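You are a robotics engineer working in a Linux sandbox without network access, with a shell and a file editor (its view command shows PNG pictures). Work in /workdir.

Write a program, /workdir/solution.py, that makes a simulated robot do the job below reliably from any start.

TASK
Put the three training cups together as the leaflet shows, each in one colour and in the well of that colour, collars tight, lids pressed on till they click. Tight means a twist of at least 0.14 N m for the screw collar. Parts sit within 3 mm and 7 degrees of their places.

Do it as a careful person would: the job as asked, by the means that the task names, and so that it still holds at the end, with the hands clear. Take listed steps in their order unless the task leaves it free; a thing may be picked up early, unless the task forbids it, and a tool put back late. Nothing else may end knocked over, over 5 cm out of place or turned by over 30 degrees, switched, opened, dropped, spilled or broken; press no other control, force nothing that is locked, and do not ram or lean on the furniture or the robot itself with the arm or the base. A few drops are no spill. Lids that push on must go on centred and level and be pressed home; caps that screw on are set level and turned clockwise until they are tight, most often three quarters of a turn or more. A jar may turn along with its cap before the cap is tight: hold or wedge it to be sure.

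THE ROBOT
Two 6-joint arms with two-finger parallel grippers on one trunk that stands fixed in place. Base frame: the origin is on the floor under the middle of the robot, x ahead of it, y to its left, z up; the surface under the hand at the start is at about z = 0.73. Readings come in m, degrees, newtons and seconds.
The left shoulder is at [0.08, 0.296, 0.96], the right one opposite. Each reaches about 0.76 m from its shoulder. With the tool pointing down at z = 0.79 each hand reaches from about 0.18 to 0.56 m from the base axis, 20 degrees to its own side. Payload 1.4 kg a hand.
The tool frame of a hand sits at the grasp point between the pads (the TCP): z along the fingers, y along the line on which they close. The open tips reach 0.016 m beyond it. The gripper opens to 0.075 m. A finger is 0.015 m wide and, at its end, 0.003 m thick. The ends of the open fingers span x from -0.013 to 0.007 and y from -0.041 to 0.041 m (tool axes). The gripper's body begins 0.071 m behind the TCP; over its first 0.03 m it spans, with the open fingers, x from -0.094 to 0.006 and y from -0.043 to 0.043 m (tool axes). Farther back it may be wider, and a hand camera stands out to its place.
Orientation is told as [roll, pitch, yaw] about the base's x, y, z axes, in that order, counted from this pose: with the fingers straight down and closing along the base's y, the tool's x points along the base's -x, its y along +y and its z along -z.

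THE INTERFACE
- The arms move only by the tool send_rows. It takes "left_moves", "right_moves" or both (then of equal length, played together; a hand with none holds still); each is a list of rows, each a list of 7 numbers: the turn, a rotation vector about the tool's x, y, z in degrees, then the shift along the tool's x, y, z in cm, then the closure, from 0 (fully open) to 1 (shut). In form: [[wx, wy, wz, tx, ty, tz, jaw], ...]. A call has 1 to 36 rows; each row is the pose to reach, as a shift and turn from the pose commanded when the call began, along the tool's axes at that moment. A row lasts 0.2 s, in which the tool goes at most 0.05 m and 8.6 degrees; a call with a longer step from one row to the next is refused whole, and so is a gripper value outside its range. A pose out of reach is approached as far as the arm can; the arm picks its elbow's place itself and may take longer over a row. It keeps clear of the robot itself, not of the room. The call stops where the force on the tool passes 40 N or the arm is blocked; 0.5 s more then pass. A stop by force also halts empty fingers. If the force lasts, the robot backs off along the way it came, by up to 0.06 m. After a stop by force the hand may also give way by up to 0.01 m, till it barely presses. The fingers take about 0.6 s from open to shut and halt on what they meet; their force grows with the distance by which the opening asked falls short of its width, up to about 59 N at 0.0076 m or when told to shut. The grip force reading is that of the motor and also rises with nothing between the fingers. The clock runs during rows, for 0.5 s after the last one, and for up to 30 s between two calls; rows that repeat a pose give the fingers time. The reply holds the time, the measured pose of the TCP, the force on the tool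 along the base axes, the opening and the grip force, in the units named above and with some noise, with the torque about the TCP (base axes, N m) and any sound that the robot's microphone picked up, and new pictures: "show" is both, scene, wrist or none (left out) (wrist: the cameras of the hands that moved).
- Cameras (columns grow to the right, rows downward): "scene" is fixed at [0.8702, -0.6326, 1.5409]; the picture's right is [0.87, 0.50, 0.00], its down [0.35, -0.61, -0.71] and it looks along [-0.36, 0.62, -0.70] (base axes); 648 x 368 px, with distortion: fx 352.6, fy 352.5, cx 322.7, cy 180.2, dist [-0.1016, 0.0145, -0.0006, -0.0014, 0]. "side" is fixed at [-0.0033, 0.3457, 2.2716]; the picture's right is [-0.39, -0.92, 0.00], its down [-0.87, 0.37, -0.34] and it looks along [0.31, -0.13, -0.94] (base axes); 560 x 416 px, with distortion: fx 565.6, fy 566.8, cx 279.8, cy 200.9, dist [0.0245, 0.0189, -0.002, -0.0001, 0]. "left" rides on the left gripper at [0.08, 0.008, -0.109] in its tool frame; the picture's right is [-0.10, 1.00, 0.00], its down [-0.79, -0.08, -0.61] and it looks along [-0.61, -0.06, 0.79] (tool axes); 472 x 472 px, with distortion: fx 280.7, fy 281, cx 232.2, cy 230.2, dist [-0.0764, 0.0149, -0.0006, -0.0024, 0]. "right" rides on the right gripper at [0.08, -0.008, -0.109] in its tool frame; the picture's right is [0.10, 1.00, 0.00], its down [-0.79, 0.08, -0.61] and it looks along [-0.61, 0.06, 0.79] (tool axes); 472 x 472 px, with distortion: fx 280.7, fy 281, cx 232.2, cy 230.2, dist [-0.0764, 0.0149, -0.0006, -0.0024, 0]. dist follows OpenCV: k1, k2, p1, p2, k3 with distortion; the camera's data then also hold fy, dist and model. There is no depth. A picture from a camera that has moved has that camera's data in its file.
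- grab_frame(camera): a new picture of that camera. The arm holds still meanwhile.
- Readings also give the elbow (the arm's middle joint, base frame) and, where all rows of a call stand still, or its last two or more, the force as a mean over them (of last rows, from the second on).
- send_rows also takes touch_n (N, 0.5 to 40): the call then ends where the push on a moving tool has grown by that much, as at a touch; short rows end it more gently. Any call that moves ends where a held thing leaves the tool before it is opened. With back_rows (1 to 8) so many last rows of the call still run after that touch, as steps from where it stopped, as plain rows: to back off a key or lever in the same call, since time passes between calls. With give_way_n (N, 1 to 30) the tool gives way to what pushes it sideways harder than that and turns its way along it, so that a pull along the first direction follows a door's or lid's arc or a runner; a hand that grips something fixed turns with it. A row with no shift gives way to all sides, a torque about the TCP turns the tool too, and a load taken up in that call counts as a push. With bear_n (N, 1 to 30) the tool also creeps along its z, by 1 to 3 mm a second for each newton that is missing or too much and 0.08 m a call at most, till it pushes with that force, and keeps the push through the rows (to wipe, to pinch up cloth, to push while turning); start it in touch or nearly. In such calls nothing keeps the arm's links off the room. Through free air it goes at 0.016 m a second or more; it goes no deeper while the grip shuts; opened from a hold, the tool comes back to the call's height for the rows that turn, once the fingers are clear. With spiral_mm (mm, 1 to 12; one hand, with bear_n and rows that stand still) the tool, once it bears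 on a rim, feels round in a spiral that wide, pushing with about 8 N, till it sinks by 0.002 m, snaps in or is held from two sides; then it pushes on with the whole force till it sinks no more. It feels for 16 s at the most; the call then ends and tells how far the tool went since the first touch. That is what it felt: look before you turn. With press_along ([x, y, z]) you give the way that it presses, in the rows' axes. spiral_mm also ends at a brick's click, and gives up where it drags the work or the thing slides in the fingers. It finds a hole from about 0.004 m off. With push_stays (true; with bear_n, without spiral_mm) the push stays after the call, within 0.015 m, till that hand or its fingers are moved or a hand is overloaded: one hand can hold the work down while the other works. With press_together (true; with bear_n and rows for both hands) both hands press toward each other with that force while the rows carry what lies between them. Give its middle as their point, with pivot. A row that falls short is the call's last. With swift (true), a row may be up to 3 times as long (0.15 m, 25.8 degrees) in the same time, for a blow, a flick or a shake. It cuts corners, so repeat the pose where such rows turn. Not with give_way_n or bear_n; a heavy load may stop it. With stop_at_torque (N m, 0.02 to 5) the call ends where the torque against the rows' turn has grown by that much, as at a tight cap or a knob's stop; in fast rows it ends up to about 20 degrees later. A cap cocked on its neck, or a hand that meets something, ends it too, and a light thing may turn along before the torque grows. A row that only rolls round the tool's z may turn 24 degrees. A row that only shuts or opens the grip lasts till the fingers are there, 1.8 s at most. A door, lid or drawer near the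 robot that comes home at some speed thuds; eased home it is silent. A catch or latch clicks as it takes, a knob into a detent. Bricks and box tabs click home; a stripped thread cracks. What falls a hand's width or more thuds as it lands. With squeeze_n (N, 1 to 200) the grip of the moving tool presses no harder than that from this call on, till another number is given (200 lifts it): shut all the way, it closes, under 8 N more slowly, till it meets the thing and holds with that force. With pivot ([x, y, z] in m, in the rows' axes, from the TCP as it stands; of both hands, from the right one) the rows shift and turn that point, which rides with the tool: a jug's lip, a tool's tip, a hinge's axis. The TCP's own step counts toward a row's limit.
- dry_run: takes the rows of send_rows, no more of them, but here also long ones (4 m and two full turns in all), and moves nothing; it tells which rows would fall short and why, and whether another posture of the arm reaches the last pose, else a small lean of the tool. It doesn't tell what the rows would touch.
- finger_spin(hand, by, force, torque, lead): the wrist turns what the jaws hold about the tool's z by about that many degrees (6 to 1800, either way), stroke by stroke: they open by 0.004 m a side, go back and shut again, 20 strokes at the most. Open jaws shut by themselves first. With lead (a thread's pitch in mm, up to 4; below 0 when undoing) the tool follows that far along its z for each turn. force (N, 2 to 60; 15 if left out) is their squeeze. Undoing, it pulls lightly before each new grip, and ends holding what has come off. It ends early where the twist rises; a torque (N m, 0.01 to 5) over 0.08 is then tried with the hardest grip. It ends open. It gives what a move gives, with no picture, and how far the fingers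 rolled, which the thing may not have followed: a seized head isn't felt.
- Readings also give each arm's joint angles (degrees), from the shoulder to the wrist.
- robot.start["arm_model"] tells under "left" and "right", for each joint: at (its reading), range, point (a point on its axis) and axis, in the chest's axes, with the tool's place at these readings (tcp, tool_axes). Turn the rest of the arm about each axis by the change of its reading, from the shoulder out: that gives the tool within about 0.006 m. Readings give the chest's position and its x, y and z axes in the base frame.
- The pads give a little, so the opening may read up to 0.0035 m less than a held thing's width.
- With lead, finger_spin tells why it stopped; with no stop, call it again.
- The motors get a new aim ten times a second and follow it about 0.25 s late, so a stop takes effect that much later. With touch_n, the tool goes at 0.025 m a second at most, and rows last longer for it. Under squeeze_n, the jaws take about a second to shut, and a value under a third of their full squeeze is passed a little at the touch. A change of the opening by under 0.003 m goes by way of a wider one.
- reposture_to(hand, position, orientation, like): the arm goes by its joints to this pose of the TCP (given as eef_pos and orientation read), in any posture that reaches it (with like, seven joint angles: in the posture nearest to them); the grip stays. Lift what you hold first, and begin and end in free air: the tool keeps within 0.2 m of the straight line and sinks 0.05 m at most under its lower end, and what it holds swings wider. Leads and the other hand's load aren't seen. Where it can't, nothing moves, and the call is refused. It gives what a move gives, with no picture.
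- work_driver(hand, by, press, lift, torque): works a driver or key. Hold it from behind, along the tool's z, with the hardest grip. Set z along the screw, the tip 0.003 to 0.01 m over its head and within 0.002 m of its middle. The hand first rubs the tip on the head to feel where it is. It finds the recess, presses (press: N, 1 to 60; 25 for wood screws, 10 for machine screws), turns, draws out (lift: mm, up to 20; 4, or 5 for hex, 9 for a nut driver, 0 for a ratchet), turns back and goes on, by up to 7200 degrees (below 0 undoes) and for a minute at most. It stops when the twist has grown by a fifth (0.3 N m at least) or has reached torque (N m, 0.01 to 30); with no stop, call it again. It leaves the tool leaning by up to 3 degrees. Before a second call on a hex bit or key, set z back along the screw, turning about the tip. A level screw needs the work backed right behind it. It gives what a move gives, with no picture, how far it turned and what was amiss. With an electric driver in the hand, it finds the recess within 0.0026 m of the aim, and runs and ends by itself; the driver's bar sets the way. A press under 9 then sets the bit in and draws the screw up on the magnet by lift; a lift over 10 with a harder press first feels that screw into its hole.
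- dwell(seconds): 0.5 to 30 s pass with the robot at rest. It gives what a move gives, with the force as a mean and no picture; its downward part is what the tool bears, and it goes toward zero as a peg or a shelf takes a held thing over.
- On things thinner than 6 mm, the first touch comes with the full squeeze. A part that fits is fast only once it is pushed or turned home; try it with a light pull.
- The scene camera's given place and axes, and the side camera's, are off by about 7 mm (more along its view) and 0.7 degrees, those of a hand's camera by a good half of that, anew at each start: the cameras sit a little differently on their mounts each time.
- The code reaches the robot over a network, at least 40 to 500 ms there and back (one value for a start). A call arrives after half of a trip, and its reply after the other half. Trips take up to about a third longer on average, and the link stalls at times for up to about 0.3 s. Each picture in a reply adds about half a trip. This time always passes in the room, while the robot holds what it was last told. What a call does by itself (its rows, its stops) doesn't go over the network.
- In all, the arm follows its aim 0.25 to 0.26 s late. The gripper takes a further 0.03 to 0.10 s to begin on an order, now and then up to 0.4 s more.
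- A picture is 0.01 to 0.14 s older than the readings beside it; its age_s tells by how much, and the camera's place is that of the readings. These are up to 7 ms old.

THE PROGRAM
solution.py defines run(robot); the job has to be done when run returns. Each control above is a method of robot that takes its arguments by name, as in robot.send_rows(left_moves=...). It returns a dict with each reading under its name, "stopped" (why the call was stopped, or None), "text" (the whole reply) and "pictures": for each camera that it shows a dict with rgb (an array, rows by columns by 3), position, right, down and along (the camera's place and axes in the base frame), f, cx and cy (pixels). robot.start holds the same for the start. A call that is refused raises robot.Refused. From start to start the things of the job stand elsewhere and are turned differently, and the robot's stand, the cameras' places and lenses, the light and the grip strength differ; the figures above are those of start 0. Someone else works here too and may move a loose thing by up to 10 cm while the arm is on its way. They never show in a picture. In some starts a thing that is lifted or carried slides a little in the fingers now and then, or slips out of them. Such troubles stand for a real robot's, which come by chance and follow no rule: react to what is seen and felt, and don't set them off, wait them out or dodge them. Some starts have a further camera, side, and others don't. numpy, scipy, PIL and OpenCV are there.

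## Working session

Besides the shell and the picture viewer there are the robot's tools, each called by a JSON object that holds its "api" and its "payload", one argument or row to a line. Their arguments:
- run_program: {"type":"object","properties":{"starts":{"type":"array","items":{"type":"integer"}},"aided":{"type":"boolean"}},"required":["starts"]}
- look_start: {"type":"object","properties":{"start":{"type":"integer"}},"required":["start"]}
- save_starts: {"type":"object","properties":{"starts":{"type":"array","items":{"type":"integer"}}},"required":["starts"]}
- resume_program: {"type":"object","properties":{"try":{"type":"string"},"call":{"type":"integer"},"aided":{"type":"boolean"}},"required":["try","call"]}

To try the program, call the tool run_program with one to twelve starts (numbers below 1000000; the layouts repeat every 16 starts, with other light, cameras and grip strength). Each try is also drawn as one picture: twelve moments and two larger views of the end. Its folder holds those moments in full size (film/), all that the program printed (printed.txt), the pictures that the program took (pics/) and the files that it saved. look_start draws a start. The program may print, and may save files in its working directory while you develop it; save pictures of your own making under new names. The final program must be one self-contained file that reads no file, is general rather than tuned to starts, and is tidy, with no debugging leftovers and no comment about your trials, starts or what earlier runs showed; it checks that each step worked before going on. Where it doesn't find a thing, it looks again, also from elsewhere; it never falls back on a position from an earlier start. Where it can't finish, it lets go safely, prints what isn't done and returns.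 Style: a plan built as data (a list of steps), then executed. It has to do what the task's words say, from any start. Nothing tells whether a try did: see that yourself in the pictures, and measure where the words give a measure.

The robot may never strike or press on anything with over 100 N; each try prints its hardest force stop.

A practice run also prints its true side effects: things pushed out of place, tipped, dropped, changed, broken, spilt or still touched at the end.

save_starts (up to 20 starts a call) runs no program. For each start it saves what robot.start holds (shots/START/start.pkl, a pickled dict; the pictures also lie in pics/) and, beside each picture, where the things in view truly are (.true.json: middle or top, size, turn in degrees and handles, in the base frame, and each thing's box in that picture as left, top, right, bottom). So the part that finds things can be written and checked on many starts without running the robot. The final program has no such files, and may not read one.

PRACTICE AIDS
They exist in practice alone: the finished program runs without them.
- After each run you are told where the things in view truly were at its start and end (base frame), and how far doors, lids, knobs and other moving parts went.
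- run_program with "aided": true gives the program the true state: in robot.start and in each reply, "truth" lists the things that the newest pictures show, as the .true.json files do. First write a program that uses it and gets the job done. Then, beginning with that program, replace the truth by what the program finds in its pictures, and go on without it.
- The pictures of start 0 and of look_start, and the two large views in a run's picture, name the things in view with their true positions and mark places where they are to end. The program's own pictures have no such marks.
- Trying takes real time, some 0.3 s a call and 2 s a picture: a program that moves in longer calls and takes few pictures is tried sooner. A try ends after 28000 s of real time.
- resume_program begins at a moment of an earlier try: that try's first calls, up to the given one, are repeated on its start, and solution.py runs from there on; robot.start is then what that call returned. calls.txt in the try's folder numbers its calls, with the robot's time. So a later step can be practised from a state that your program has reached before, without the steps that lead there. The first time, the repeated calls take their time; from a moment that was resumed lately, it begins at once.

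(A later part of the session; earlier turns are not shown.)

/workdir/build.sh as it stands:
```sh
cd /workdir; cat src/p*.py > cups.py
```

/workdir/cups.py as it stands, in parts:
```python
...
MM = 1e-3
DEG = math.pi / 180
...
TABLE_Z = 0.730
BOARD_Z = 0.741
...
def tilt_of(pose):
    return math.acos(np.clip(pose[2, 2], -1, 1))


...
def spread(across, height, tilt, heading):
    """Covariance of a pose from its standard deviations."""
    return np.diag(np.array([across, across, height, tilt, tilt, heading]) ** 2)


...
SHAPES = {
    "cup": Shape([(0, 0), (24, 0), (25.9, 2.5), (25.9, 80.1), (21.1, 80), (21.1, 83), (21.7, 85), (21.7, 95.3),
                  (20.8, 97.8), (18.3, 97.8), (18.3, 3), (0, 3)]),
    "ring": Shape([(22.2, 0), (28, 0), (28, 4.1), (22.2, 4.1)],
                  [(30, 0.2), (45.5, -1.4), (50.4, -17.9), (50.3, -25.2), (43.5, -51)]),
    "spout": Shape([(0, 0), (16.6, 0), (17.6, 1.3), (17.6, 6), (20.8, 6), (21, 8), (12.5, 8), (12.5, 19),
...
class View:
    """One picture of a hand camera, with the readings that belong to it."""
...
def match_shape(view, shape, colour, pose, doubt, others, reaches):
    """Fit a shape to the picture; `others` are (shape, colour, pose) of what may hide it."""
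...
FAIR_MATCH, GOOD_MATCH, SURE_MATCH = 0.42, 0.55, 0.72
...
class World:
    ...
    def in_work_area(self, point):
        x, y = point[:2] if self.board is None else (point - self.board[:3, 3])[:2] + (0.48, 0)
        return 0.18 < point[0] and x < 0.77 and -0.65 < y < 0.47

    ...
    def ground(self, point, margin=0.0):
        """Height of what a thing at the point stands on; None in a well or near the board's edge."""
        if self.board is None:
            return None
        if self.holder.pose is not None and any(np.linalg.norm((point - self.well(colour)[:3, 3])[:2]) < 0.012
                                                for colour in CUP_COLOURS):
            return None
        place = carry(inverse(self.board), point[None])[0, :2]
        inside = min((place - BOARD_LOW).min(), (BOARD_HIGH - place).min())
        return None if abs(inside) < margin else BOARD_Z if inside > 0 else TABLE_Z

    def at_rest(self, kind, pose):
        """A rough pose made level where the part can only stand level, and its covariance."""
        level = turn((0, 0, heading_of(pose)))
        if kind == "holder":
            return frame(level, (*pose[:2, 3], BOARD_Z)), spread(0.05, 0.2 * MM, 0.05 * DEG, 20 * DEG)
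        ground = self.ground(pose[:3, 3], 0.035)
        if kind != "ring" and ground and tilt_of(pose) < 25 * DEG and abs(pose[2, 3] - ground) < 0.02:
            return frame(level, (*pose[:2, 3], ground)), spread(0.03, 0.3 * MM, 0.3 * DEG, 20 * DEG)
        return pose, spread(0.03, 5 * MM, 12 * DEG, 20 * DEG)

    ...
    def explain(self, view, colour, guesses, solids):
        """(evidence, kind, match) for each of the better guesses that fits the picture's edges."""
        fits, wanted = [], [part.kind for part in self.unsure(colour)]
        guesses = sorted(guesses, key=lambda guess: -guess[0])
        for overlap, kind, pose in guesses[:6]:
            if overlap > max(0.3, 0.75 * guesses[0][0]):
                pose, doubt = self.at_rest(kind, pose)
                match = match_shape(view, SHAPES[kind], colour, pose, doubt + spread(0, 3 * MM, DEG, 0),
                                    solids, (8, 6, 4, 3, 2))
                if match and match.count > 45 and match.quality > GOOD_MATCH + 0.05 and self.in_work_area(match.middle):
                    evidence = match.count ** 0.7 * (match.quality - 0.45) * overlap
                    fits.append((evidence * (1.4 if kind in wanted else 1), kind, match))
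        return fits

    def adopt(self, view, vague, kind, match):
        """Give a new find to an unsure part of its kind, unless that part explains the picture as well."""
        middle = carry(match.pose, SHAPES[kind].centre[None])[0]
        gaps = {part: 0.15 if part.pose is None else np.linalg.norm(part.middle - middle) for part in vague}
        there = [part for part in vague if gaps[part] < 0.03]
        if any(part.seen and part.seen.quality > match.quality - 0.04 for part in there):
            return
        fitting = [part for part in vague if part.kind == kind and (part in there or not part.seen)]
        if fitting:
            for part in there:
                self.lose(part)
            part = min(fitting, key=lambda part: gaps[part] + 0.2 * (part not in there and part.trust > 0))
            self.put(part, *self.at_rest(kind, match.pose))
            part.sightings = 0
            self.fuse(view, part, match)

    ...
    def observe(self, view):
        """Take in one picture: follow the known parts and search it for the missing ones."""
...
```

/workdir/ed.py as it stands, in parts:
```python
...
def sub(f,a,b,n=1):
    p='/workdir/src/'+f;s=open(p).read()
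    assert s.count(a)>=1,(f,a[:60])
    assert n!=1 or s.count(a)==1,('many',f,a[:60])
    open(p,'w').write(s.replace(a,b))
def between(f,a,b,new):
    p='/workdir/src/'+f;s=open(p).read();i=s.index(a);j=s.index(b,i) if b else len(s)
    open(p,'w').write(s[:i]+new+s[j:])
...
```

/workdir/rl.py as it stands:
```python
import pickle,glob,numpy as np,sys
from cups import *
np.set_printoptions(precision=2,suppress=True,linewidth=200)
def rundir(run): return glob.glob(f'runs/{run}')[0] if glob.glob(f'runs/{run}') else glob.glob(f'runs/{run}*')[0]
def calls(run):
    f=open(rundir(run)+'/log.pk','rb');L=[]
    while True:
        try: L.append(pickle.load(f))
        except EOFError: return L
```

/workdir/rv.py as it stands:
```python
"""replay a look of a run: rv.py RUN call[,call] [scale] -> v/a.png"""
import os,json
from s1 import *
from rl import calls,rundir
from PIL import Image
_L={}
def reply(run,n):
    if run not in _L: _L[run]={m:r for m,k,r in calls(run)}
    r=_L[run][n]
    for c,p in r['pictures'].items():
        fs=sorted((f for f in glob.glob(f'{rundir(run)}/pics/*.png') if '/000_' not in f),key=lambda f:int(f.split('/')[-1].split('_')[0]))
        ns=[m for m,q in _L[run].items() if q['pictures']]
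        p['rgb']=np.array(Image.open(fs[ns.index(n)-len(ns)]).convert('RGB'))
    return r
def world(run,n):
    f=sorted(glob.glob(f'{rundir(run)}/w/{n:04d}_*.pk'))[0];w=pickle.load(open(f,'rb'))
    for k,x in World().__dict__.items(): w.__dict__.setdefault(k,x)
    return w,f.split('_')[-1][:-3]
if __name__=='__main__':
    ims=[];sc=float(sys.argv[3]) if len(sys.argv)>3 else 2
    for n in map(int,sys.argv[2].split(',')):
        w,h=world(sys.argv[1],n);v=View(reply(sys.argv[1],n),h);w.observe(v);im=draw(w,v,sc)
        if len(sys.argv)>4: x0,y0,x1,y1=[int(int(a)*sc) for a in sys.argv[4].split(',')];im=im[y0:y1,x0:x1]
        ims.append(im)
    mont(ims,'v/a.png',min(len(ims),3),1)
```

```bash
cd /workdir; cat src/p6_exec.py | sed -n 400,760p; cat s27.py; cat ed.py
```

```text
    def low_sides(self, arm, base, hand):
        """The sides that the held part can be tipped to, the best first, given the `hand` pose for each.

        A stretched arm gives way outward when it presses down, so a shallow fit is hooked on the near side.
        """
        way, planner = SEATS[arm.held.kind].way, Planner(self.world, arm.held, base)
        near = unit((shoulder(arm.side) - base.middle) * (1, 1, 0))
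        options = [(np.array([0, sign, 0]), 3) for sign in (1, -1) if way is not LEVEL]
        options += [(near, 0)] * (way is INTO_NECK)
        costs = [cost + planner.hold_cost(arm.side, hand(side)[None], arm.width, 0.01)[0] for side, cost in options]
        return [options[i][0] for i in np.argsort(costs) if np.isfinite(costs[i])] or [np.zeros(3)]

    def let_go(self, arm):
        arm.open(arm.width + LET_GO + 2 * MM)
        arm.back_off()

    def put_down(self, arm, place):
        """Put the held part on the table, to take it again with another grasp."""
        part = arm.held
        arm.travel(shift(z=LIFT) @ place @ inverse(self.world.grip))
        arm.look()
        arm.creep(shift(z=-MM) @ place @ inverse(self.world.grip), free=False)
        pose = arm.pose @ self.world.grip
        self.let_go(arm)
        self.world.put(part, *self.world.at_rest(part.kind, pose))
        part.rest_tilts.append(round(tilt_of(place) / DEG))
        arm.look()

    def set_on(self, arm, colour, place):
        """Set the held part on its seat and look whether it sits."""
        part = arm.held
        turned = spin(heading_of(place) - heading_of(self.seat(part.kind, colour)))

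        def target():
            return self.seat(part.kind, colour) @ turned

        self.insert(arm, self.base(part.kind, colour), target)
        self.let_go(arm)
        self.disturb(colour)
        self.world.attach(part, self.base(part.kind, colour), target(), spread(1.5 * MM, 1.5 * MM, 2 * DEG, 5 * DEG))
        arm.look()

    def deliver(self, arm, colour, rest):
        """Bring the held part to the rest that was planned, or else to its seat if the grasp allows that."""
        part, place = arm.held, None
        planner = Planner(self.world, part)
        if rest is not None:
            place = planner.placing([(rest, 0)], arm.width + LET_GO, LIFT)
        elif colour is not None:
            place = planner.placing(self.goals(part.kind, colour), arm.width + LET_GO, clear_height(part))
        if place is None:
            self.put_aside(arm)
        elif rest is None:
            self.set_on(arm, colour, place)
        else:
            self.put_down(arm, place)

    def put_aside(self, arm):
        """Put the held part down anywhere: in one of its usual lies, or else as it lay before."""
        planner, part = Planner(self.world, arm.held), arm.held
        lies = [(tilt, 12, 0 if usual else 6) for tilt, _, _, usual in LIES[part.kind]]
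        for spot in planner.free_spots(part.kind):
            places = planner.rests(part, spot) + planner.rests(part, spot, lies, 12)
            place = planner.placing(places, arm.width + LET_GO, LIFT)
            if place is not None:
                return self.put_down(arm, place)
        self.put_down(arm, self.world.hold.taken_from)

    def in_the_way(self, part):
        """A loose neighbour that keeps the hands from the part and can itself be taken, or None."""
        world = self.world
        for other in sorted(world.loose(), key=lambda other: np.linalg.norm(other.middle - part.middle))[1:5]:
            if (other is not world.holder and not other.fitted
                    and Planner(world, part, other).can_take(part.kind, part.pose)
                    and Planner(world, other).can_take(other.kind, other.pose)):
                return other
        return None

    def drag(self, part):
        """Set the shut fingers on a part that cannot be pinched, and draw it to where it can."""
        side, hand, way = Planner(self.world, part).dragging(part)
        arm, planned = self.arm(side), part.middle
        arm.make_ready(0.0)
        arm.travel(shift(z=0.035) @ hand)
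        arm.look()
        if part.pose is None or np.linalg.norm(part.middle - planned) > 0.02:
            return
        hand = shift(*part.middle - planned) @ hand
        arm.creep(shift(z=0.025) @ hand, hand, free=False)
        path = [arm.command_for(shift(*share * way) @ hand) for share in np.linspace(0, 1, 6)]
        arm.move(paced([arm.command, *(pressing(side, pose, DRAG_PRESS) for pose in path)], 4 * MM, 2 * DEG))
        arm.rise(0.04)
        part.pose = shift(*way) @ part.pose
        self.world.lose(part)

    def study(self, part):
        """Look at the part from close by and from both sides."""
        self.world.jostle([part], spread(4 * MM, 2 * MM, 2 * DEG, 5 * DEG))
        for swing in (25 * DEG, -25 * DEG):
            self.search(part)
            self.look_at(part.middle, 0.21, swing)
        self.search(part)

    def advance(self, part, colour=None):
        """Make one move toward getting the part onto the cup of a colour, or else to a handy place."""
        def plan():
            self.search(self.world.holder)
            goals = self.goals(part.kind, YELLOW if colour is None else colour)
            return Planner(self.world, part).transfer(part, goals, clear_height(part), direct=colour is not None)

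        transfer = plan() or self.study(part) or plan()
        planner = Planner(self.world, part)
        blocker = not transfer and not planner.can_take(part.kind, part.pose) and self.in_the_way(part)
        if blocker:
            return self.advance(blocker)
        transfer = transfer or planner.slanted(part)
        if not transfer:
            return self.drag(part)
        side, grasp, rest, _ = transfer
        self.pick(part, side, grasp)
        if part is self.world.held:
            self.deliver(self.arms[side], colour, rest)

    def shut_in(self, part):
        """Whether the part, as it lies or as it may tip over, is out of the hands' reach beside finished cups."""
        world, poses = self.world, [part.pose]
        gone = [other for other in world.loose() if other.kind in ASSEMBLY[:ASSEMBLY.index(part.kind)]]
        cups = [(kind, self.goals(kind, colour)[0][0]) for kind in ("cup", "ring", "lid") for colour in CUP_COLOURS]
        on_peg = any(np.linalg.norm((peg - part.pose)[:2, 3]) < 0.015 for peg in world.pegs())
        if part.kind == "ring" and tilt_of(part.pose) < 20 * DEG and not on_peg:
            feet = shift(z=part.shape.handle[-1, 1])
            poses += [part.pose @ feet @ frame(turn((0, tilt * DEG, 0))) @ inverse(feet) for tilt in (65, -65)]
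        planner = Planner(world, part, *gone, foreseen=cups)
        return not all(planner.can_take(part.kind, pose) for pose in poses)

    def empty_hands(self):
        for arm in self.arms.values():
            if arm.held:
                self.put_aside(arm)

    def choose_spout(self, colour):
        """The spout for a cup: one that is already on it, or else the nearest that is free."""
        seat = self.seat("spout", colour)[:3, 3]
        free = [part for part in self.world.parts if part.kind == "spout" and not part.fitted]
        self.chosen["spout", colour] = min(free, key=lambda part: np.inf if part.pose is None else
                                           np.linalg.norm(part.middle - seat))

    # ------------------------------------------------------------ the steps

    def make_room(self):
        """Move the parts that would be shut in to handy places while the holder is still empty."""
        for part in self.world.parts:
            for _ in range(3):
                if part.kind in ASSEMBLY[1:] and part.pose is not None and self.shut_in(part):
                    try:
                        self.advance(part)
                    except Trouble:
                        self.recover()

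    def fit(self, kind, colour):
        """Get a part to its seat, and before it any part below that has come out of its own."""
        for _ in range(8):
            for lower in ASSEMBLY[:ASSEMBLY.index(kind)]:
                if not self.chosen[lower, colour].fitted:
                    self.fit(lower, colour)
            if kind == "spout":
                self.choose_spout(colour)
            part = self.chosen[kind, colour]
            self.search(part)
            if part.seen and self.sits(part, colour) and (kind != "ring" or abs(self.skew(colour)) < 22 * DEG):
                return self.note_fitted(part, colour)
            self.advance(part, colour)
        raise Trouble(f"the {part} does not come to sit")

    def reach_round(self, part, colour, height, stroke):
        """Bring the open fingers round a part on its cup; gives the arm and its poses along a clockwise stroke."""
        def seat():
            return shift(*part.pose[:2, 3], self.chosen["cup", colour].pose[2, 3] + height)

        side, pitch, first, last = Planner(self.world, part).stroke(seat(), stroke)

        def hand(share):
            return pinch_pose(seat(), first + share * (last - first), pitch, 9 * MM)

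        arm = self.arm(side)
        arm.make_ready(FULL_OPENING)
        arm.travel(hand(0) @ shift(z=-STANDOFF))
        arm.look()
        if not (part.seen and self.sits(part, colour)):
            raise Trouble(f"the {part} no longer sits on its cup")
        arm.creep(hand(0) @ shift(z=-STANDOFF), hand(0))
        return arm, hand, first - last

    def twist(self, arm, hand, start, end, force, **options):
        """Grip, press down with the force, turn from one share of the stroke to another and let go."""
        shares = np.linspace(start, end, 41)
        arm.settle(hand(start))
        arm.close(FULL_SQUEEZE, PINCHES["collar"][0].width * MM)
        path = [pressing(arm.side, arm.command_for(hand(share)), force) for share in shares]
        arm.move(paced([arm.command, path[0]], 0.015, 7 * DEG))
        stop = arm.send(paced(path, 0.03, 7 * DEG), **options)
        if not stop:
            arm.move(paced([arm.command, arm.command_for(hand(end))], 0.015, 7 * DEG))
        arm.open(FULL_OPENING)
        return stop

    def swing(self, arm, hand, share, colour):
        """Turn the open fingers round the collar to a share of the stroke, and look."""
        arm.regain()
        shares = np.linspace(0, 1, 41)
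        now = min(shares, key=lambda share: np.linalg.norm(arm.error(hand(share))[3:]))
        path = [arm.command_for(hand(between)) for between in np.linspace(now, share, 21)]
        arm.move(paced([arm.command, *path], 0.03, 7.5 * DEG))
        arm.creep(hand(share))
        self.disturb(colour)
        self.world.jostle([self.chosen["collar", colour]], spread(0.2 * MM, MM, 0, 0))
        self.world.find_heading(self.chosen["ring", colour], arm.view())

    def lack(self, part, colour):
        """How far the part is above where it ends when screwed or pressed home."""
        return part.pose[2, 3] - self.chosen["cup", colour].pose[2, 3] - HOME_HEIGHTS[part.kind]

    def screw(self, colour):
        """Turn the collar until it is down and so tight that the cup, pressed into its well, turns along."""
        collar, ring = self.chosen["collar", colour], self.chosen["ring", colour]
        arm, hand, stroke = self.reach_round(collar, colour, COLLAR_GRIP, 120)
        force, felt = LIGHT_PRESS, False
        for count in range(math.ceil(1500 * DEG / stroke)):
            if count * stroke > 470 * DEG:
                force = FIRM_PRESS
            share = min(40 * DEG / stroke, 1) if felt else 1
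            before = heading_of(ring.pose)
            stop = self.twist(arm, hand, 0, share, force, stop_at_torque=3 * TIGHT_TORQUE if felt else TIGHT_TORQUE)
            self.swing(arm, hand, 0, colour)
            along = 12 * DEG < (before - heading_of(ring.pose)) % math.pi < share * stroke + 20 * DEG
            resisted = force == FIRM_PRESS and (along or "torque" in str(stop))
            if felt and resisted and self.lack(collar, colour) < 2 * MM:
                break
            felt = resisted
            if along or stop:
                force = FIRM_PRESS
        else:
            raise Trouble(f"the {collar} does not come tight")
        self.square_up(arm, hand, stroke, colour)

    def square_up(self, arm, hand, stroke, colour):
        """Turn the whole cup by its collar until the handles lie across the holder, and leave it."""
        side_view = max(np.linspace(0, 1, 13), key=lambda share: abs(math.sin(heading_of(hand(share)))))
        for _ in range(6):
            self.swing(arm, hand, side_view, colour)
            if abs(self.skew(colour)) < 3 * DEG:
                break
            share = np.clip(self.skew(colour) / stroke, -1, 1)
            start = np.clip(side_view, max(-share, 0), min(1 - share, 1))
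            if start != side_view:
                self.swing(arm, hand, start, colour)
            self.twist(arm, hand, start, start + share, 0)
        arm.back_off()

    def press(self, colour):
        """Press the lid down until it clicks."""
        lid = self.chosen["lid", colour]
        arm, hand, _ = self.reach_round(lid, colour, LID_GRIP, 0)
        arm.settle(hand(0))
        arm.close(40, PINCHES["lid"][0].width * MM)
        rest, clicked = arm.command, False
        for force in (15, 22, 27, 32):
            if not clicked:
                arm.send(paced([arm.command, pressing(arm.side, rest, force)], 8 * MM, 4 * DEG))
                clicked = "snap" in arm.reply["text"] or "click" in arm.reply["text"]
        arm.move(paced([arm.command, arm.reading], 0.015, 7 * DEG))
        self.let_go(arm)
        self.world.attach(lid, self.base("lid", colour), lid.pose, spread(MM, 5 * MM, 2 * DEG, DEG))
        arm.look()
        if not clicked and self.lack(lid, colour) > 2 * MM:
            raise Trouble(f"the {lid} did not click")

    def check(self, colour):
        """Look the finished cup over, and set its handles straight if they were brushed."""
        ring, collar, lid = (self.chosen[kind, colour] for kind in ("ring", "collar", "lid"))
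        self.world.jostle([ring], spread(0, 0, 0, 5 * DEG))
        self.look_at(collar.middle, 0.24, 25 * DEG)
        if abs(self.skew(colour)) > 4 * DEG:
            self.square_up(*self.reach_round(lid, colour, COLLAR_GRIP, 120), colour)
        if abs(self.skew(colour)) > 6 * DEG or not self.sits(lid, colour):
            raise Trouble(f"the {COLOUR_NAMES[colour]} cup is not as it should be")

    # ------------------------------------------------------------ going through the plan

    def recover(self):
        """Get the hands empty and clear of whatever they were at."""
        for arm in self.arms.values():
                if arm.held:
                    arm.rise(clear_height(arm.held))
                    self.put_aside(arm)
                elif not arm.parked:
                    arm.open(max(arm.opening, arm.width + LET_GO))
                    arm.back_off()

    def attempt(self, step):
        """Do a step, trying anew after a trouble; tells whether it got done."""
        for _ in range(min(TRIES_IN_A_ROW, TRIES_IN_ALL - self.tries[step])):
            self.tries[step] += 1
            try:
                self.empty_hands()
                step.action(self, *step.arguments)
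                return True
            except Exception as trouble:
                print(f"{step.text}: {trouble}")
                self.recover()
        return False

    def work_through(self, steps):
        """Do the steps in order, but none on a cup that is held up; gives those that are left."""
        left = []
        for step in steps:
            held_up = step.colour is not None and step.colour in [other.colour for other in left]
            if held_up or not self.attempt(step):
                left.append(step)
        return left

    def withdraw(self):
        for arm in self.arms.values():
            arm.park()


Step = namedtuple("Step", "text action arguments colour")


def for_each_cup(*stages):
    return [Step(text.format(COLOUR_NAMES[colour]), action, (*arguments, colour), colour)
            for colour in CUP_COLOURS for text, action, *arguments in stages]


PLAN = [
    [Step("look over the table", Job.survey, (), None), Step("make room round the holder", Job.make_room, (), None)],
    for_each_cup(("stand the {} cup in its well", Job.fit, "cup")),
    for_each_cup(("put the ring on the {} cup", Job.fit, "ring")),
    for_each_cup(("put a spout on the {} cup", Job.fit, "spout")),
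    for_each_cup(("set the collar on the {} cup", Job.fit, "collar"), ("screw the {} collar tight", Job.screw)),
    for_each_cup(("set the lid on the {} cup", Job.fit, "lid"), ("press the {} lid till it clicks", Job.press)),
    for_each_cup(("check the {} cup", Job.check)),
    [Step("take the hands away", Job.withdraw, (), None)],
]


def run(robot):
    job, undone = Job(robot), []
    for stage in PLAN:
        undone = job.work_through(undone + stage)
    for step in undone:
        print("Not done:", step.text)
from rv import *
import cups as C
run=sys.argv[1]
ms=C.match_shape
def m2(view,shape,colour,pose,doubt,others,reaches):
    r=ms(view,shape,colour,pose,doubt,others,reaches)
    if colour==COL: print('   ',[k for k in SHAPES if SHAPES[k] is shape][0],reaches,r and ('q%.2f n%d'%(r.quality,r.count),np.round(r.pose[:3,3]*1000,1),round(tilt_of(r.pose)/DEG,1)))
    return r
C.match_shape=m2;COL=int(sys.argv[2]);ims=[]
for n in map(int,sys.argv[3].split(',')):
    w,h=world(run,n);v=View(reply(run,n),h);print(n);w.observe(v)
    ims+=[v.rgb.astype(np.uint8),np.repeat(np.clip(128+v.colours[...,COL]*400,0,255).astype(np.uint8)[...,None],3,2)]
mont([i[:340] for i in ims],'v/a.png',4,1)
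import sys
def sub(f,a,b,n=1):
    p='/workdir/src/'+f;s=open(p).read()
    assert s.count(a)>=1,(f,a[:60])
    assert n!=1 or s.count(a)==1,('many',f,a[:60])
    open(p,'w').write(s.replace(a,b))
def between(f,a,b,new):
    p='/workdir/src/'+f;s=open(p).read();i=s.index(a);j=s.index(b,i) if b else len(s)
    open(p,'w').write(s[:i]+new+s[j:])
G,S,V,W,P,X='p1_geo.py','p2_shapes.py','p3_vision.py','p4_world.py','p5_plan.py','p6_exec.py'
```

```bash
cd /workdir; export OMP_NUM_THREADS=1; grep -n "ground(\|at_rest(" src/*.py; cat > e3.py <<'EOF'
from ed import *
sub(W,"return None if abs(inside) < margin else BOARD_Z if inside > 0 else TABLE_Z","return None if abs(inside) < margin else BOARD_Z if inside > -0.01 else TABLE_Z")
sub(W,'''    def at_rest(self, kind, pose):
        """A rough pose made level where the part can only stand level, and its covariance."""
''','''    def at_rest(self, kind, pose, lean=7 * DEG):
        """A rough pose made level unless the part may lean there by more than `lean`, and its covariance."""
''')
sub(W,"ground = self.ground(pose[:3, 3], 0.035)\n        if kind","ground = self.ground(pose[:3, 3], 0.035 * (tilt_of(pose) >= lean))\n        if kind")
between(W,"        for overlap, kind, pose in guesses[:6]:","    def adopt",'''        for overlap, kind, guess in guesses[:6]:
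            if overlap <= max(0.3, 0.75 * guesses[0][0]):
                break
            level, leaning = self.at_rest(kind, guess), self.at_rest(kind, guess, lean=0)
            for pose, doubt in [level] + [leaning] * (level[0] is not guess and leaning[0] is guess):
                match = match_shape(view, SHAPES[kind], colour, pose, doubt + spread(0, 3 * MM, DEG, 0),
                                    solids, (8, 6, 4, 3, 2))
                if match and match.count > 45 and match.quality > GOOD_MATCH + 0.05 and self.in_work_area(match.middle):
                    evidence = match.count ** 0.7 * (match.quality - 0.45) * overlap
                    fits.append((evidence * (1.4 if kind in wanted else 1), kind, match))
        return fits

''')
EOF
python3 e3.py; sh build.sh; cat rv.py; python3 s27.py 030_start50 2 103,105,107,137,300
```

```text
src/p4_world.py:209:            self.put(part, *self.at_rest(part.kind, match.pose))
src/p4_world.py:217:    def ground(self, point, margin=0.0):
src/p4_world.py:228:    def at_rest(self, kind, pose):
src/p4_world.py:233:        ground = self.ground(pose[:3, 3], 0.035)
src/p4_world.py:340:            self.put(self.holder, *self.at_rest("holder", best.pose))
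src/p4_world.py:405:                pose, doubt = self.at_rest(kind, pose)
src/p4_world.py:425:            self.put(part, *self.at_rest(kind, match.pose))
src/p5_plan.py:185:                ground = self.world.ground(np.array([x, y, 0]), radius + 5 * MM)
src/p6_exec.py:424:        self.world.put(part, *self.world.at_rest(part.kind, pose))
"""replay a look of a run: rv.py RUN call[,call] [scale] -> v/a.png"""
import os,json
from s1 import *
from rl import calls,rundir
from PIL import Image
_L={}
def reply(run,n):
    if run not in _L: _L[run]={m:r for m,k,r in calls(run)}
    r=_L[run][n]
    for c,p in r['pictures'].items():
        fs=sorted((f for f in glob.glob(f'{rundir(run)}/pics/*.png') if '/000_' not in f),key=lambda f:int(f.split('/')[-1].split('_')[0]))
        ns=[m for m,q in _L[run].items() if q['pictures']]
        p['rgb']=np.array(Image.open(fs[ns.index(n)-len(ns)]).convert('RGB'))
    return r
def world(run,n):
    f=sorted(glob.glob(f'{rundir(run)}/w/{n:04d}_*.pk'))[0];w=pickle.load(open(f,'rb'))
    for k,x in World().__dict__.items(): w.__dict__.setdefault(k,x)
    return w,f.split('_')[-1][:-3]
if __name__=='__main__':
    ims=[];sc=float(sys.argv[3]) if len(sys.argv)>3 else 2
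    for n in map(int,sys.argv[2].split(',')):
        w,h=world(sys.argv[1],n);v=View(reply(sys.argv[1],n),h);w.observe(v);im=draw(w,v,sc)
        if len(sys.argv)>4: x0,y0,x1,y1=[int(int(a)*sc) for a in sys.argv[4].split(',')];im=im[y0:y1,x0:x1]
        ims.append(im)
    mont(ims,'v/a.png',min(len(ims),3),1)
103
    cup [10, 6, 4, 2] ('q0.45 n167', array([450.5, 457. , 735.8]), 6.4)
    cup (16, 10, 6, 4, 2) ('q0.39 n168', array([449.8, 456.4, 735.3]), 8.7)
    cup (8, 6, 4, 3, 2) ('q0.50 n167', array([449.6, 456.6, 738.1]), 3.8)
    cup (8, 6, 4, 3, 2) ('q0.48 n168', array([450.5, 457. , 737.2]), 3.5)
105
    cup (8, 6, 4, 3, 2) ('q0.56 n167', array([451.1, 456.4, 737.2]), 2.4)
    cup (8, 6, 4, 3, 2) ('q0.51 n167', array([454.3, 456.9, 728.1]), 5.6)
    cup (8, 6, 4, 3, 2) ('q0.40 n169', array([519.3, 456.3, 756.8]), 77.2)
    cup (8, 6, 4, 3, 2) ('q0.30 n127', array([433.4, 454.3, 762.4]), 97.8)
107
    cup (8, 6, 4, 3, 2) ('q0.73 n167', array([450.7, 455.1, 742.2]), 0.3)
    cup (8, 6, 4, 3, 2) ('q0.56 n169', array([454.3, 454.9, 734.2]), 4.7)
    cup (8, 6, 4, 3, 2) ('q0.35 n169', array([517.5, 452.1, 774.6]), 84.9)
    cup (8, 6, 4, 3, 2) ('q0.35 n130', array([430.3, 456.9, 763.2]), 83.8)
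137
    ring [4, 2] ('q0.70 n102', array([601.7,  32.8, 797.9]), 0.5)
    ring (16, 10, 6, 4, 2) ('q0.68 n102', array([602.4,  32.3, 797.5]), 0.4)
    cup (8, 6, 4, 3, 2) ('q0.74 n103', array([452.1, 456.7, 739.9]), 0.9)
    cup (8, 6, 4, 3, 2) ('q0.74 n102', array([452.4, 457.1, 738.5]), 3.6)
    lid (8, 6, 4, 3, 2) ('q0.61 n55', array([451.6, 456.4, 744.5]), 6.5)
    lid (8, 6, 4, 3, 2) ('q0.60 n56', array([452.2, 457.5, 744.5]), 8.8)
    lid (8, 6, 4, 3, 2) ('q0.55 n58', array([451.2, 455.8, 742.2]), 0.2)
    lid (8, 6, 4, 3, 2) ('q0.52 n59', array([456. , 461.7, 736. ]), 1.9)
    collar (8, 6, 4, 3, 2) ('q0.28 n109', array([452.2, 456.3, 745.3]), 7.1)
    collar (8, 6, 4, 3, 2) ('q0.29 n110', array([452.1, 455.8, 745.5]), 6.8)
300
    cup (8, 6, 4, 3, 2) ('q0.78 n167', array([452.4, 454.9, 740.3]), 0.4)
    cup (8, 6, 4, 3, 2) ('q0.76 n167', array([452.8, 454.9, 739.6]), 0.6)
    cup (8, 6, 4, 3, 2) ('q0.38 n169', array([515.1, 451.4, 776. ]), 83.3)
    cup (8, 6, 4, 3, 2) ('q0.36 n129', array([432.3, 455.1, 761.8]), 84.2)
```

```bash
cd /workdir; export OMP_NUM_THREADS=1; python3 rv.py 030_start50 103,105,107 1.4; grep -n "^\(10[0-9]\) " runs/030_start50/out.txt | head -30
```

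```text
122:100 246s     travel l [336.1 234.2 876.8] q[44 94 25] d0.310 lean10 [-2.6 -2.1 1.9]
123:101 246s   look l +pink cup | pink cup [452.0 456.8 739.1] t3.1 h8 q0.71/108 err[7.6 -0.1 -1.9] T0 Y115.0 | holder [455.7 34.8 741.0] t0.0 h-1 q0.93/32 err[0.7 -5.2 0.5] T0 Y-90.0
124:101 246s  plan t pink cup [452.0 456.8 739.1] t3.1 h8 q0.71/108 err[7.6 -0.1 -1.9] T0 Y115.0 l [451.8 457.7 806.2] q[22 95 16] d0.364 lean22 b25 w52 c0.0 -> False
125:102 250s     travel l [436.7 446.7 852.6] q[29 96 16] d0.361 lean22 [-1.8 -0.4 -7.4]
126:103 251s   look l | pink cup [452.0 456.8 739.1] t3.1 h8 UNSEEN err[7.6 -0.1 -1.9] T0 Y115.0 | holder [455.7 34.8 741.0] t0.0 h-1 UNSEEN
127:104 254s     travel l [415.0 460.9 903.3] q[ 57  86 -26] d0.416 lean10 [-0.3 1.1 -2.9]
128:105 255s   look l | pink cup LOST | holder [455.7 34.8 741.0] t0.0 h-1 UNSEEN
129:106 258s     travel l [381.4 442.5 903.3] q[ 53  86 -26] d0.382 lean10 [-0.6 -1.1 2.4]
130:107 258s   look l | pink cup LOST | holder [455.7 34.8 741.0] t0.0 h-1 UNSEEN
131:108 262s     travel l [570.2 377.0 899.3] q[ 77  83 -27] d0.512 lean15 [-1.2 -2.9 -6.1]
132:109 263s   look l | pink cup LOST | holder [455.7 34.7 741.0] t0.0 h-1 UNSEEN
```

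View /workdir/v/a.png

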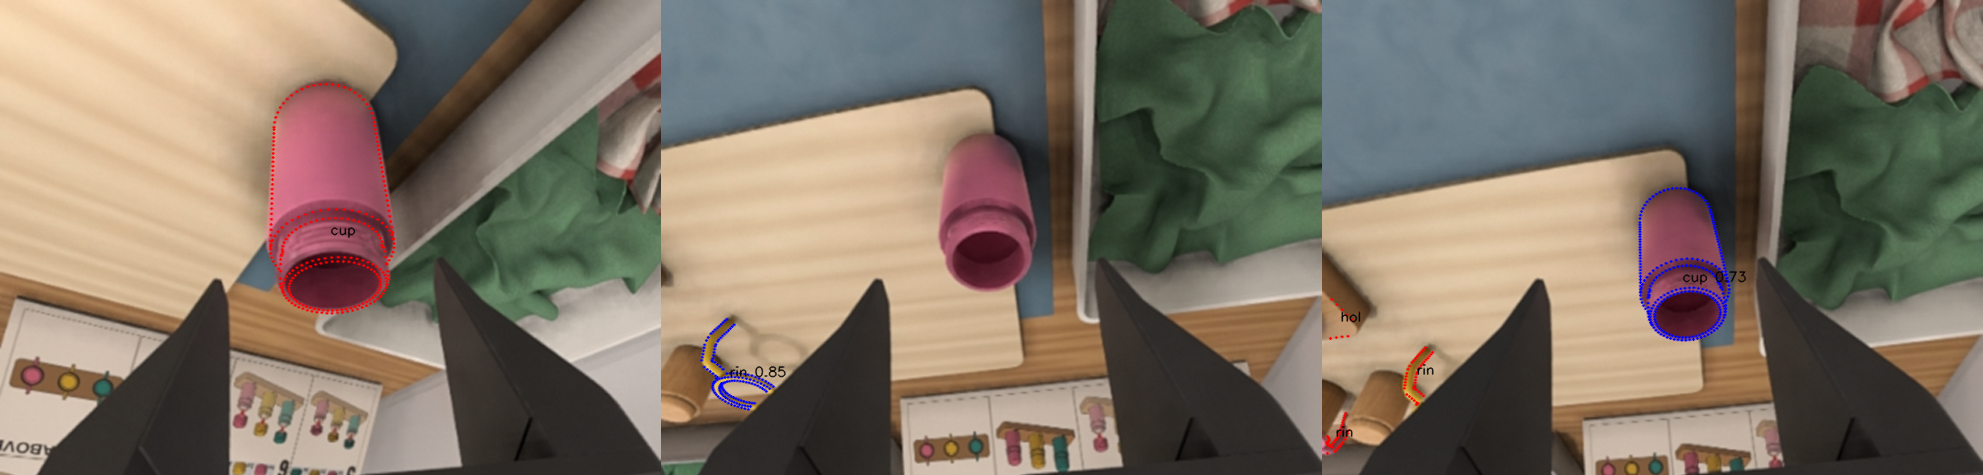

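```bash
cd /workdir; export OMP_NUM_THREADS=1; cat > s28.py <<'EOF'
from rv import *
import cups as C
run='030_start50'
ms=C.match_shape
def m2(view,shape,colour,pose,doubt,others,reaches):
    r=ms(view,shape,colour,pose,doubt,others,reaches)
    if colour==2: print('   ',[k for k in SHAPES if SHAPES[k] is shape][0],reaches,r and ('q%.2f n%d'%(r.quality,r.count),np.round(r.pose[:3,3]*1000,1),round(tilt_of(r.pose)/DEG,1)))
    return r
C.match_shape=m2
w,h=world(run,101)
for n in (101,103,105,107):
    v=View(reply(run,n),h);print(n);w.observe(v)
    p=[p for p in w.parts if p.kind=='cup' and p.colour==2][0]
    print('  ->',p.pose is not None and (np.round(p.pose[:3,3]*1000,1),round(tilt_of(p.pose)/DEG,1),p.seen is not None))
EOF
python3 s28.py; cat src/p3_vision.py | sed -n 1,330p
```

```text
101
    ring [4, 2] ('q0.70 n102', array([601.6,  33.2, 797.7]), 0.4)
    ring (16, 10, 6, 4, 2) ('q0.70 n102', array([600.1,  34.2, 798.5]), 0.6)
    cup (8, 6, 4, 3, 2) ('q0.53 n105', array([451.2, 456.5, 740.7]), 1.5)
    cup (8, 6, 4, 3, 2) ('q0.71 n108', array([451.9, 456.8, 739.2]), 3.1)
    lid (8, 6, 4, 3, 2) ('q0.52 n54', array([450.9, 454.9, 745.9]), 8.8)
    lid (8, 6, 4, 3, 2) ('q0.57 n57', array([451.1, 456.4, 744.6]), 6.1)
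    lid (8, 6, 4, 3, 2) ('q0.53 n58', array([452.2, 457.1, 741. ]), 0.1)
    lid (8, 6, 4, 3, 2) ('q0.45 n60', array([456. , 461.5, 735.7]), 1.2)
    collar (8, 6, 4, 3, 2) ('q0.30 n107', array([451.2, 455.6, 745.7]), 6.0)
    cup (8, 6, 4, 3, 2) ('q0.70 n74', array([436.5, 435.7, 764.4]), 87.4)
  -> (array([452.1, 457.3, 740.9]), 0.2, True)
103
    cup [6, 4, 2] ('q0.71 n168', array([450.4, 456.8, 740.2]), 0.6)
    cup (16, 10, 6, 4, 2) ('q0.43 n167', array([450.8, 457.3, 735. ]), 7.4)
    cup (8, 6, 4, 3, 2) ('q0.49 n168', array([451. , 457.3, 738.3]), 3.3)
    cup (8, 6, 4, 3, 2) ('q0.48 n168', array([451.1, 457.3, 737.9]), 3.0)
  -> (array([451.2, 457. , 740.9]), 0.2, True)
105
    cup [4, 2] ('q0.80 n166', array([450.4, 456.6, 741.5]), 0.0)
  -> (array([450.8, 456.5, 741. ]), 0.2, True)
107
    cup [4, 2] ('q0.79 n168', array([451.5, 455.2, 742. ]), 0.0)
  -> (array([450.8, 456.2, 741. ]), 0.2, True)

# ---------------------------------------------------------------- pictures

# A finger's outline as the hand camera sees it (tool axes; y counts from the pad).
FINGER = np.array([(6, 23.7, -50), (5.8, 7.6, -10.7), (6.2, 2.5, 16), (5.5, 0, 16),
                   (-6.5, 0, 16), (-35.7, 0, -25), (-70, 0, -50)]) * MM
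GRIPPER_BODY_ROW = 0.71
EDGE_NOISE = 0.6
BOARD_CHROMA = np.array([0.11, -0.19])
GLARE = 243

Outline = namedtuple("Outline", "pose points tangents outwards silhouette colours")
Edges = namedtuple("Edges", "points rays normals weights silhouette counted")
Match = namedtuple("Match", "pose quality count information pull middle")


def soft_step(x):
    return 1 / (1 + np.exp(-np.clip(x, -30, 30)))


def sample(image, places):
    places = places.astype(np.float32)
    return cv2.remap(image, places[..., 0], places[..., 1], cv2.INTER_LINEAR, borderMode=cv2.BORDER_REPLICATE)


def finger_outline(opening, sign):
    return (FINGER + (0, opening / 2, 0)) * (1, sign, 1)


def peak_offsets(strength, score, steps):
    """For each row: the sub-pixel place of its best scoring peak, and that peak's column."""
    rows, best = np.arange(len(score)), score.argmax(1)
    before, top, after = (strength[rows, best + k] for k in range(3))
    bend = np.minimum(before - 2 * top + after, -1e-6)
    return steps[best] + 0.5 * np.clip(0.5 * (before - after) / bend, -0.5, 0.5), best


class View:
    """One picture of a hand camera, with the readings that belong to it."""

    def __init__(self, reply, side):
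        picture = reply["pictures"][side]
        self.side, self.reading = side, tool_reading(reply, side)
        self.opening = reply[side + "_gripper_width"]
        self.rgb = np.asarray(picture["rgb"], np.float32)
        self.height, self.width = self.rgb.shape[:2]
        self.focal = picture["f"]
        self.matrix = np.array([[self.focal, 0, picture["cx"]],
                                [0, picture.get("fy", self.focal), picture["cy"]], [0, 0, 1]])
        self.distortion = np.array(picture.get("dist", np.zeros(5)), float)
        u, _, v = np.linalg.svd(np.c_[picture["right"], picture["down"], picture["along"]])
        self.stated_mount = inverse(self.reading) @ frame(u @ v, picture["position"])
        self.tool = self.camera = self.hidden = self.colours = None
        red, green, blue = cv2.split(np.log(cv2.GaussianBlur(self.rgb, (0, 0), 0.6) + 12))
        self.chroma = cv2.merge([red - green, blue - green])

    def classify(self, board_chroma):
        """How teal, yellow, pink and white each pixel is; above zero means it has that colour."""
        red, blue = cv2.split(self.chroma + np.float32(BOARD_CHROMA - board_chroma))
        pink = red + 0.9 * blue
        self.colours = cv2.merge([np.minimum(-pink, 0.15 - red) - 0.27, -blue - 1.25 * np.maximum(red, 0) - 0.22,
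                                  pink - 0.25, 2 * (0.085 - cv2.magnitude(red - 0.045, blue + 0.055))])

    def mask(self, colour):
        mask = (self.colours[..., colour] > 0) & (self.hidden == 0)
        if colour == WHITE:
            mask &= (self.rgb[..., 1] > 45) & (self.rgb[..., 0] < GLARE)
            mask = cv2.morphologyEx(mask.astype(np.uint8), cv2.MORPH_OPEN, np.ones((4, 4), np.uint8)) > 0
        return mask

    def pixels(self, points):
        """Pixel places of points in the camera's frame."""
        depth = np.maximum(points[:, 2], MM)
        x, y = np.clip(points[:, 0] / depth, -1.6, 1.6), np.clip(points[:, 1] / depth, -1.6, 1.6)
        k1, k2, p1, p2, k3 = self.distortion
        square = x * x + y * y
        gain = 1 + square * (k1 + square * (k2 + square * k3))
        bent = np.stack([x * gain + 2 * p1 * x * y + p2 * (square + 2 * x * x),
                         y * gain + 2 * p2 * x * y + p1 * (square + 2 * y * y)], 1)
        return bent * np.diag(self.matrix)[:2] + self.matrix[:2, 2]

    def project(self, points):
        return self.pixels(carry(inverse(self.camera), points))

    def rays(self, pixels):
        """Points at depth 1 (x and y only) behind the pixels."""
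        flat = np.asarray(pixels, float).reshape(-1, 1, 2)
        return cv2.undistortPointsIter(flat, self.matrix, self.distortion, None, None, (3, 12, 1e-6)).reshape(-1, 2)

    def on_level(self, pixel, level):
        """Where the pixel's ray meets a level; far away if it never does."""
        ray = self.camera[:3, :3] @ np.r_[self.rays(pixel)[0], 1]
        return self.camera[:3, 3] + ray * (level - self.camera[2, 3]) / min(ray[2], -0.01)

    def hide_gripper(self, mount):
        self.hidden = np.zeros((self.height, self.width), np.uint8)
        self.hidden[int(GRIPPER_BODY_ROW * self.height):] = 1
        for sign in (1, -1):
            corners = self.pixels(carry(inverse(mount), finger_outline(self.opening, sign)))
            cv2.fillPoly(self.hidden, [np.round(corners).astype(np.int32)], 1)
        self.hidden = cv2.dilate(self.hidden, np.ones((5, 5), np.uint8))

    def shows(self, points):
        """Which points, in the camera's frame, lie in the picture and clear of the gripper."""
        pixels = self.pixels(points)
        shown = (points[:, 2] > 0.03) & (pixels > 3).all(1) & (pixels < (self.width - 4, self.height - 4)).all(1)
        shown[shown] = self.hidden[pixels[shown, 1].astype(int), pixels[shown, 0].astype(int)] == 0
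        return shown

    def profiles(self, image, pixels, normals, steps):
        """Values of the image across each edge, averaged a little along it."""
        places = pixels[:, None] + steps[:, None] * normals[:, None]
        aside = (normals[:, ::-1] * (1, -1))[:, None]
        return (sample(image, places) + sample(image, places + aside) + sample(image, places - aside)) / 3

    def lines(self, pixels, normals):
        """Edge lines through the pixels, undistorted: their rays and their normals in pixels."""
        rays = self.rays(pixels)
        run = unit(self.rays(pixels + normals[:, ::-1] * (1, -1)) - rays)
        return rays, run[:, ::-1] * (-self.focal, self.focal)

    def outline(self, shape, colour, pose, others):
        """The part of the shape's outline that nothing hides."""
        local = inverse(self.camera) @ pose
        eye = inverse(local)[:3, 3]
        outline = shape.outline(eye, colour)
        shown = self.shows(carry(local, outline[0]))
        point, tangent, normal, silhouette, tint = (column[shown] for column in outline)
        sight = unit(eye - point)
        out = unit(cross(tangent, sight))
        out *= np.sign((out * normal).sum(1))[:, None]
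        seen = ~blocks(shape, point + 0.5 * MM * (out + sight) + 0.3 * MM * normal, sight)
        for other, other_colour, other_pose in others:
            into = inverse(other_pose) @ pose
            back = sight @ into[:3, :3].T
            for margin in (-MM, MM):
                seen[seen] = ~blocks(other, carry(into, (point + margin * out)[seen]), back[seen], np.linalg.norm(eye))
            if other_colour == colour:
                edge = seen & silhouette
                silhouette[edge] = ~blocks(other, carry(into, (point + MM * out)[edge]), -back[edge])
        if colour is not None:
            edge = seen & silhouette
            silhouette[edge] = ~blocks(shape, (point + 1.2 * MM * out)[edge], -sight[edge])
        return Outline(pose, *(column[seen] for column in (point, tangent, out, silhouette, tint)))

    def edges(self, outline, pose, reach):
        """Picture edges within `reach` pixels of the outline, put at the pose."""
        _, point, tangent, out, silhouette, tint = outline
        if len(point) < 12:
            return None
        local = inverse(self.camera) @ pose
        pixels = self.pixels(carry(local, point))
        normals = unit(self.pixels(carry(local, point + 0.1 * MM * tangent)) - pixels)[:, ::-1] * (1, -1)
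        normals *= np.sign((normals * (self.pixels(carry(local, point + 0.1 * MM * out)) - pixels)).sum(1))[:, None]
        steps = np.arange(-reach - 2, reach + 2.01, 0.5)
        colours = self.profiles(self.rgb, pixels, normals, steps)
        change = colours[:, 2:] - colours[:, :-2]
        change = np.linalg.norm(change - 0.45 * change.mean(2, keepdims=True), axis=2)
        strength = change[:, 2:-2] / 2 + (change[:, 1:-3] + change[:, 3:-1]) / 4
        rows = np.arange(len(point))
        member = sample(self.colours, pixels[:, None] + steps[:, None] * normals[:, None])[rows, :, tint]
        inner, outer = member[:, :-8], member[:, 8:]
        if tint[0] == WHITE:
            fitting = np.where(silhouette[:, None], np.clip(0.45 + 4 * (inner - outer), 0.05, 1), 0.7)
            fitting *= soft_step((inner + 0.55) / 0.08)
        else:
            border = np.clip(6 * (inner - outer), 0, 1) * soft_step((inner + 0.15) / 0.03)
            fitting = np.where(silhouette[:, None], border, soft_step(np.maximum(inner, outer) / 0.03))
            fitting[tint < 0] = 1
        middle = strength[:, 1:-1]
        fitting *= (middle >= strength[:, :-2]) & (middle > strength[:, 2:])
        steps = steps[4:-4]
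        places, best = peak_offsets(strength, np.sqrt(middle) * fitting * np.exp(-0.5 * (steps / reach) ** 2), steps)
        top = middle[rows, best] ** 2
        weights = np.minimum(1.5 * fitting[rows, best], 1) * top / (top + 20)
        rays, normals = self.lines(pixels + places[:, None] * normals, normals)
        return Edges(point, rays, normals, weights, silhouette, np.where(silhouette, 1.0, 0.3))


def misfit(edges, pose, camera):
    """Pixel distances of the outline from its edges, and their slopes for a nudge of the pose."""
    arms = edges.points @ pose[:3, :3].T
    seen = carry(inverse(camera), arms + pose[:3, 3])
    rays = seen[:, :2] / seen[:, 2:]
    slope = np.c_[edges.normals, -(rays * edges.normals).sum(1)] / seen[:, 2:] @ camera[:3, :3].T
    return ((rays - edges.rays) * edges.normals).sum(1), np.c_[slope, cross(arms, slope)]


def align(find_edges, pose, doubt, camera, reaches):
    """Move a pose, within its covariance `doubt`, until its outline lies on the picture's edges."""
    start, prior = pose, np.linalg.inv(doubt)
    for reach in reaches:
        edges = find_edges(pose, reach)
        if edges is None:
            return None
        for stage in range(4):
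            error, slope = misfit(edges, pose, camera)
            width = 0.4 + reach / (2 + stage)
            weights = edges.weights * edges.counted / (EDGE_NOISE * (1 + (error / width) ** 2)) ** 2
            information, pull = slope.T @ (slope * weights[:, None]), -slope.T @ (weights * error)
            step = np.linalg.solve(information + prior, pull - prior @ offset(pose, start))
            pose, error, pull = nudge(pose, step), error + slope @ step, pull - information @ step
    found = edges.weights * np.exp(-0.5 * (error / 0.9) ** 2)
    return Match(pose, found @ edges.counted / edges.counted.sum(), edges.counted.sum(), information, pull,
                 carry(pose, edges.points).mean(0))


def match_shape(view, shape, colour, pose, doubt, others, reaches):
    """Fit a shape to the picture; `others` are (shape, colour, pose) of what may hide it."""
    def sight(other, other_pose):
        ray = carry(other_pose, other.centre[None])[0] - view.camera[:3, 3]
        return unit(ray), math.asin(min(1.0, other.radius / np.linalg.norm(ray)))

    ray, size = sight(shape, pose)
    near = []
    for other in others:
        other_ray, other_size = sight(other[0], other[2])
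        if ray @ other_ray > math.cos(size + other_size):
            near.append(other)
    outline = view.outline(shape, colour, pose, near)

    def find_edges(at, reach):
        nonlocal outline
        step = offset(at, outline.pose)
        if np.linalg.norm(step[:3]) > 4 * MM or np.linalg.norm(step[3:]) > 3 * DEG:
            outline = view.outline(shape, colour, at, near)
        return view.edges(outline, at, reach)

    return align(find_edges, pose, doubt, view.camera, reaches)


def find_mount(view):
    """The camera's true seat on its hand, from the outline of the fingers."""
    brightness = view.rgb.mean(2)
    points, tangents, signs = [], [], []
    for sign in (1, -1):
        corners = finger_outline(view.opening, sign)[:-1]
        for a, b in zip(corners, corners[1:]):
            for point in along(a, b, 2.5 * MM):
                points.append(point)
                tangents.append(unit(b - a))
                signs.append(sign)
    points, tangents, signs = np.array(points), np.array(tangents), np.array(signs)

    def find_edges(tool, reach):
        pixels = view.pixels(carry(tool, points))
        normals = unit(view.pixels(carry(tool, points + 0.1 * MM * tangents)) - pixels)[:, ::-1] * (-1, 1)
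        normals *= signs[:, None]
        steps = np.arange(-reach - 1, reach + 1.01, 0.5)
        values = view.profiles(brightness, pixels, normals, steps)
        rise = values[:, 2:] - values[:, :-2]
        middle, steps = rise[:, 1:-1], steps[2:-2]
        score = middle / (values[:, 2:-2] + 10) * (middle >= rise[:, 2:]) * (middle >= rise[:, :-2])
        places, best = peak_offsets(rise, score * np.exp(-0.5 * (steps / reach) ** 2), steps)
        top = np.maximum(middle[np.arange(len(best)), best], 0) ** 2
        rays, normals = view.lines(pixels + places[:, None] * normals, normals)
        return Edges(points, rays, normals, top / (top + 36), signs > 0, np.ones(len(points)))

    tool = inverse(view.stated_mount)
    about = lever(tool[:3, 3])
    doubt = about @ spread(3 * MM, 4 * MM, 0.25 * DEG, 0.25 * DEG) @ about.T
    match = align(find_edges, tool, doubt, np.eye(4), (20, 16, 12, 8, 6, 4, 3, 3))
    return inverse(match.pose), match.quality


def steady_mount(views):
    """The camera's seat as the clearer of several pictures have it."""
    found = sorted(map(find_mount, views), key=lambda entry: -entry[1])
    mounts = [mount for mount, quality in found if quality > 0.75 * found[0][1]]
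    return nudge(mounts[0], np.median([offset(mount, mounts[0]) for mount in mounts], 0))


def stamp(view, shape, pose, corner, size, scale):
    """The shape's silhouette on a grid of `size` cells of `scale` pixels that begins at `corner`."""
    cells = np.clip((view.project(carry(pose, shape.cloud)) - corner) / scale + 0.5, 0, size - 1).astype(int)
    image = np.zeros((size, size), np.float32)
    image[cells[:, 1], cells[:, 0]] = 1
    image = cv2.morphologyEx(image, cv2.MORPH_CLOSE, np.ones((3, 3), np.uint8))
    return image * cv2.blur(image, (3, 3)) ** 1.5


def blobs(mask, least):
    """Middles and areas of the mask's patches, largest first."""
    joined = cv2.dilate(mask.astype(np.uint8), np.ones((3, 3), np.uint8))
    _, _, stats, middles = cv2.connectedComponentsWithStats(joined)
    areas = stats[:, cv2.CC_STAT_AREA]
    return [(middles[i], areas[i]) for i in np.argsort(-areas) if i > 0 and areas[i] >= least]


def likely_poses(view, pixel, mask, unknown, kinds, support):
    """(overlap, kind, pose) for each way a part may lie on the patch at `pixel`, at the support's height."""
    size, slack = 64, 11
    middle = view.on_level(pixel, support + 0.025)
    scale = 2.8 * MM * view.focal / carry(inverse(view.camera), middle[None])[0, 2]
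    corner = pixel - scale * size / 2
    ticks = np.roll(np.arange(size), slack) * scale
    places = np.stack(np.meshgrid(ticks + corner[0], ticks + corner[1]), -1).astype(np.float32)
    patch = cv2.remap(mask.astype(np.float32), places, None, cv2.INTER_LINEAR)
    known = np.maximum(patch, 1 - cv2.remap(unknown.astype(np.float32), places, None, cv2.INTER_LINEAR, borderValue=1))
    patch, known = fft.rfft2(patch), fft.rfft2(known)
    guesses = []
    for kind in kinds:
        shape = SHAPES[kind]
        for tilt, count, span, usual in LIES[kind]:
            pose = resting(kind, tilt * DEG, 0, support)
            level = carry(pose, shape.centre[None])[0, 2]
            poses = [spin(heading) @ pose for heading in np.arange(count) * span * DEG / count]
            place = shift(*view.on_level(pixel, level)[:2])
            stamps = np.array([stamp(view, shape, place @ pose, corner, size, scale) for pose in poses])
            halos = np.array([cv2.dilate(np.sign(image), np.ones((9, 9), np.uint8)) for image in stamps])
            inner, outer = fft.rfft2(stamps).conj(), fft.rfft2(halos).conj()
            common, visible, around = (fft.irfft2(product)[:, :2 * slack + 1, :2 * slack + 1]
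                                       for product in (patch * inner, known * inner, patch * outer))
            unseen = stamps.sum((1, 2), keepdims=True) - visible
            overlap = common / (visible + around - common + 0.25 * unseen + 5)
            for i in np.argsort(-overlap.max((1, 2)))[:2]:
                _, score, _, cell = cv2.minMaxLoc(overlap[i].copy())
                place = view.on_level(pixel + (np.array(cell) - slack) * scale, level)
                guesses.append((score * (1 if usual else 0.85), kind, shift(*place[:2]) @ poses[i]))
    return guesses
```

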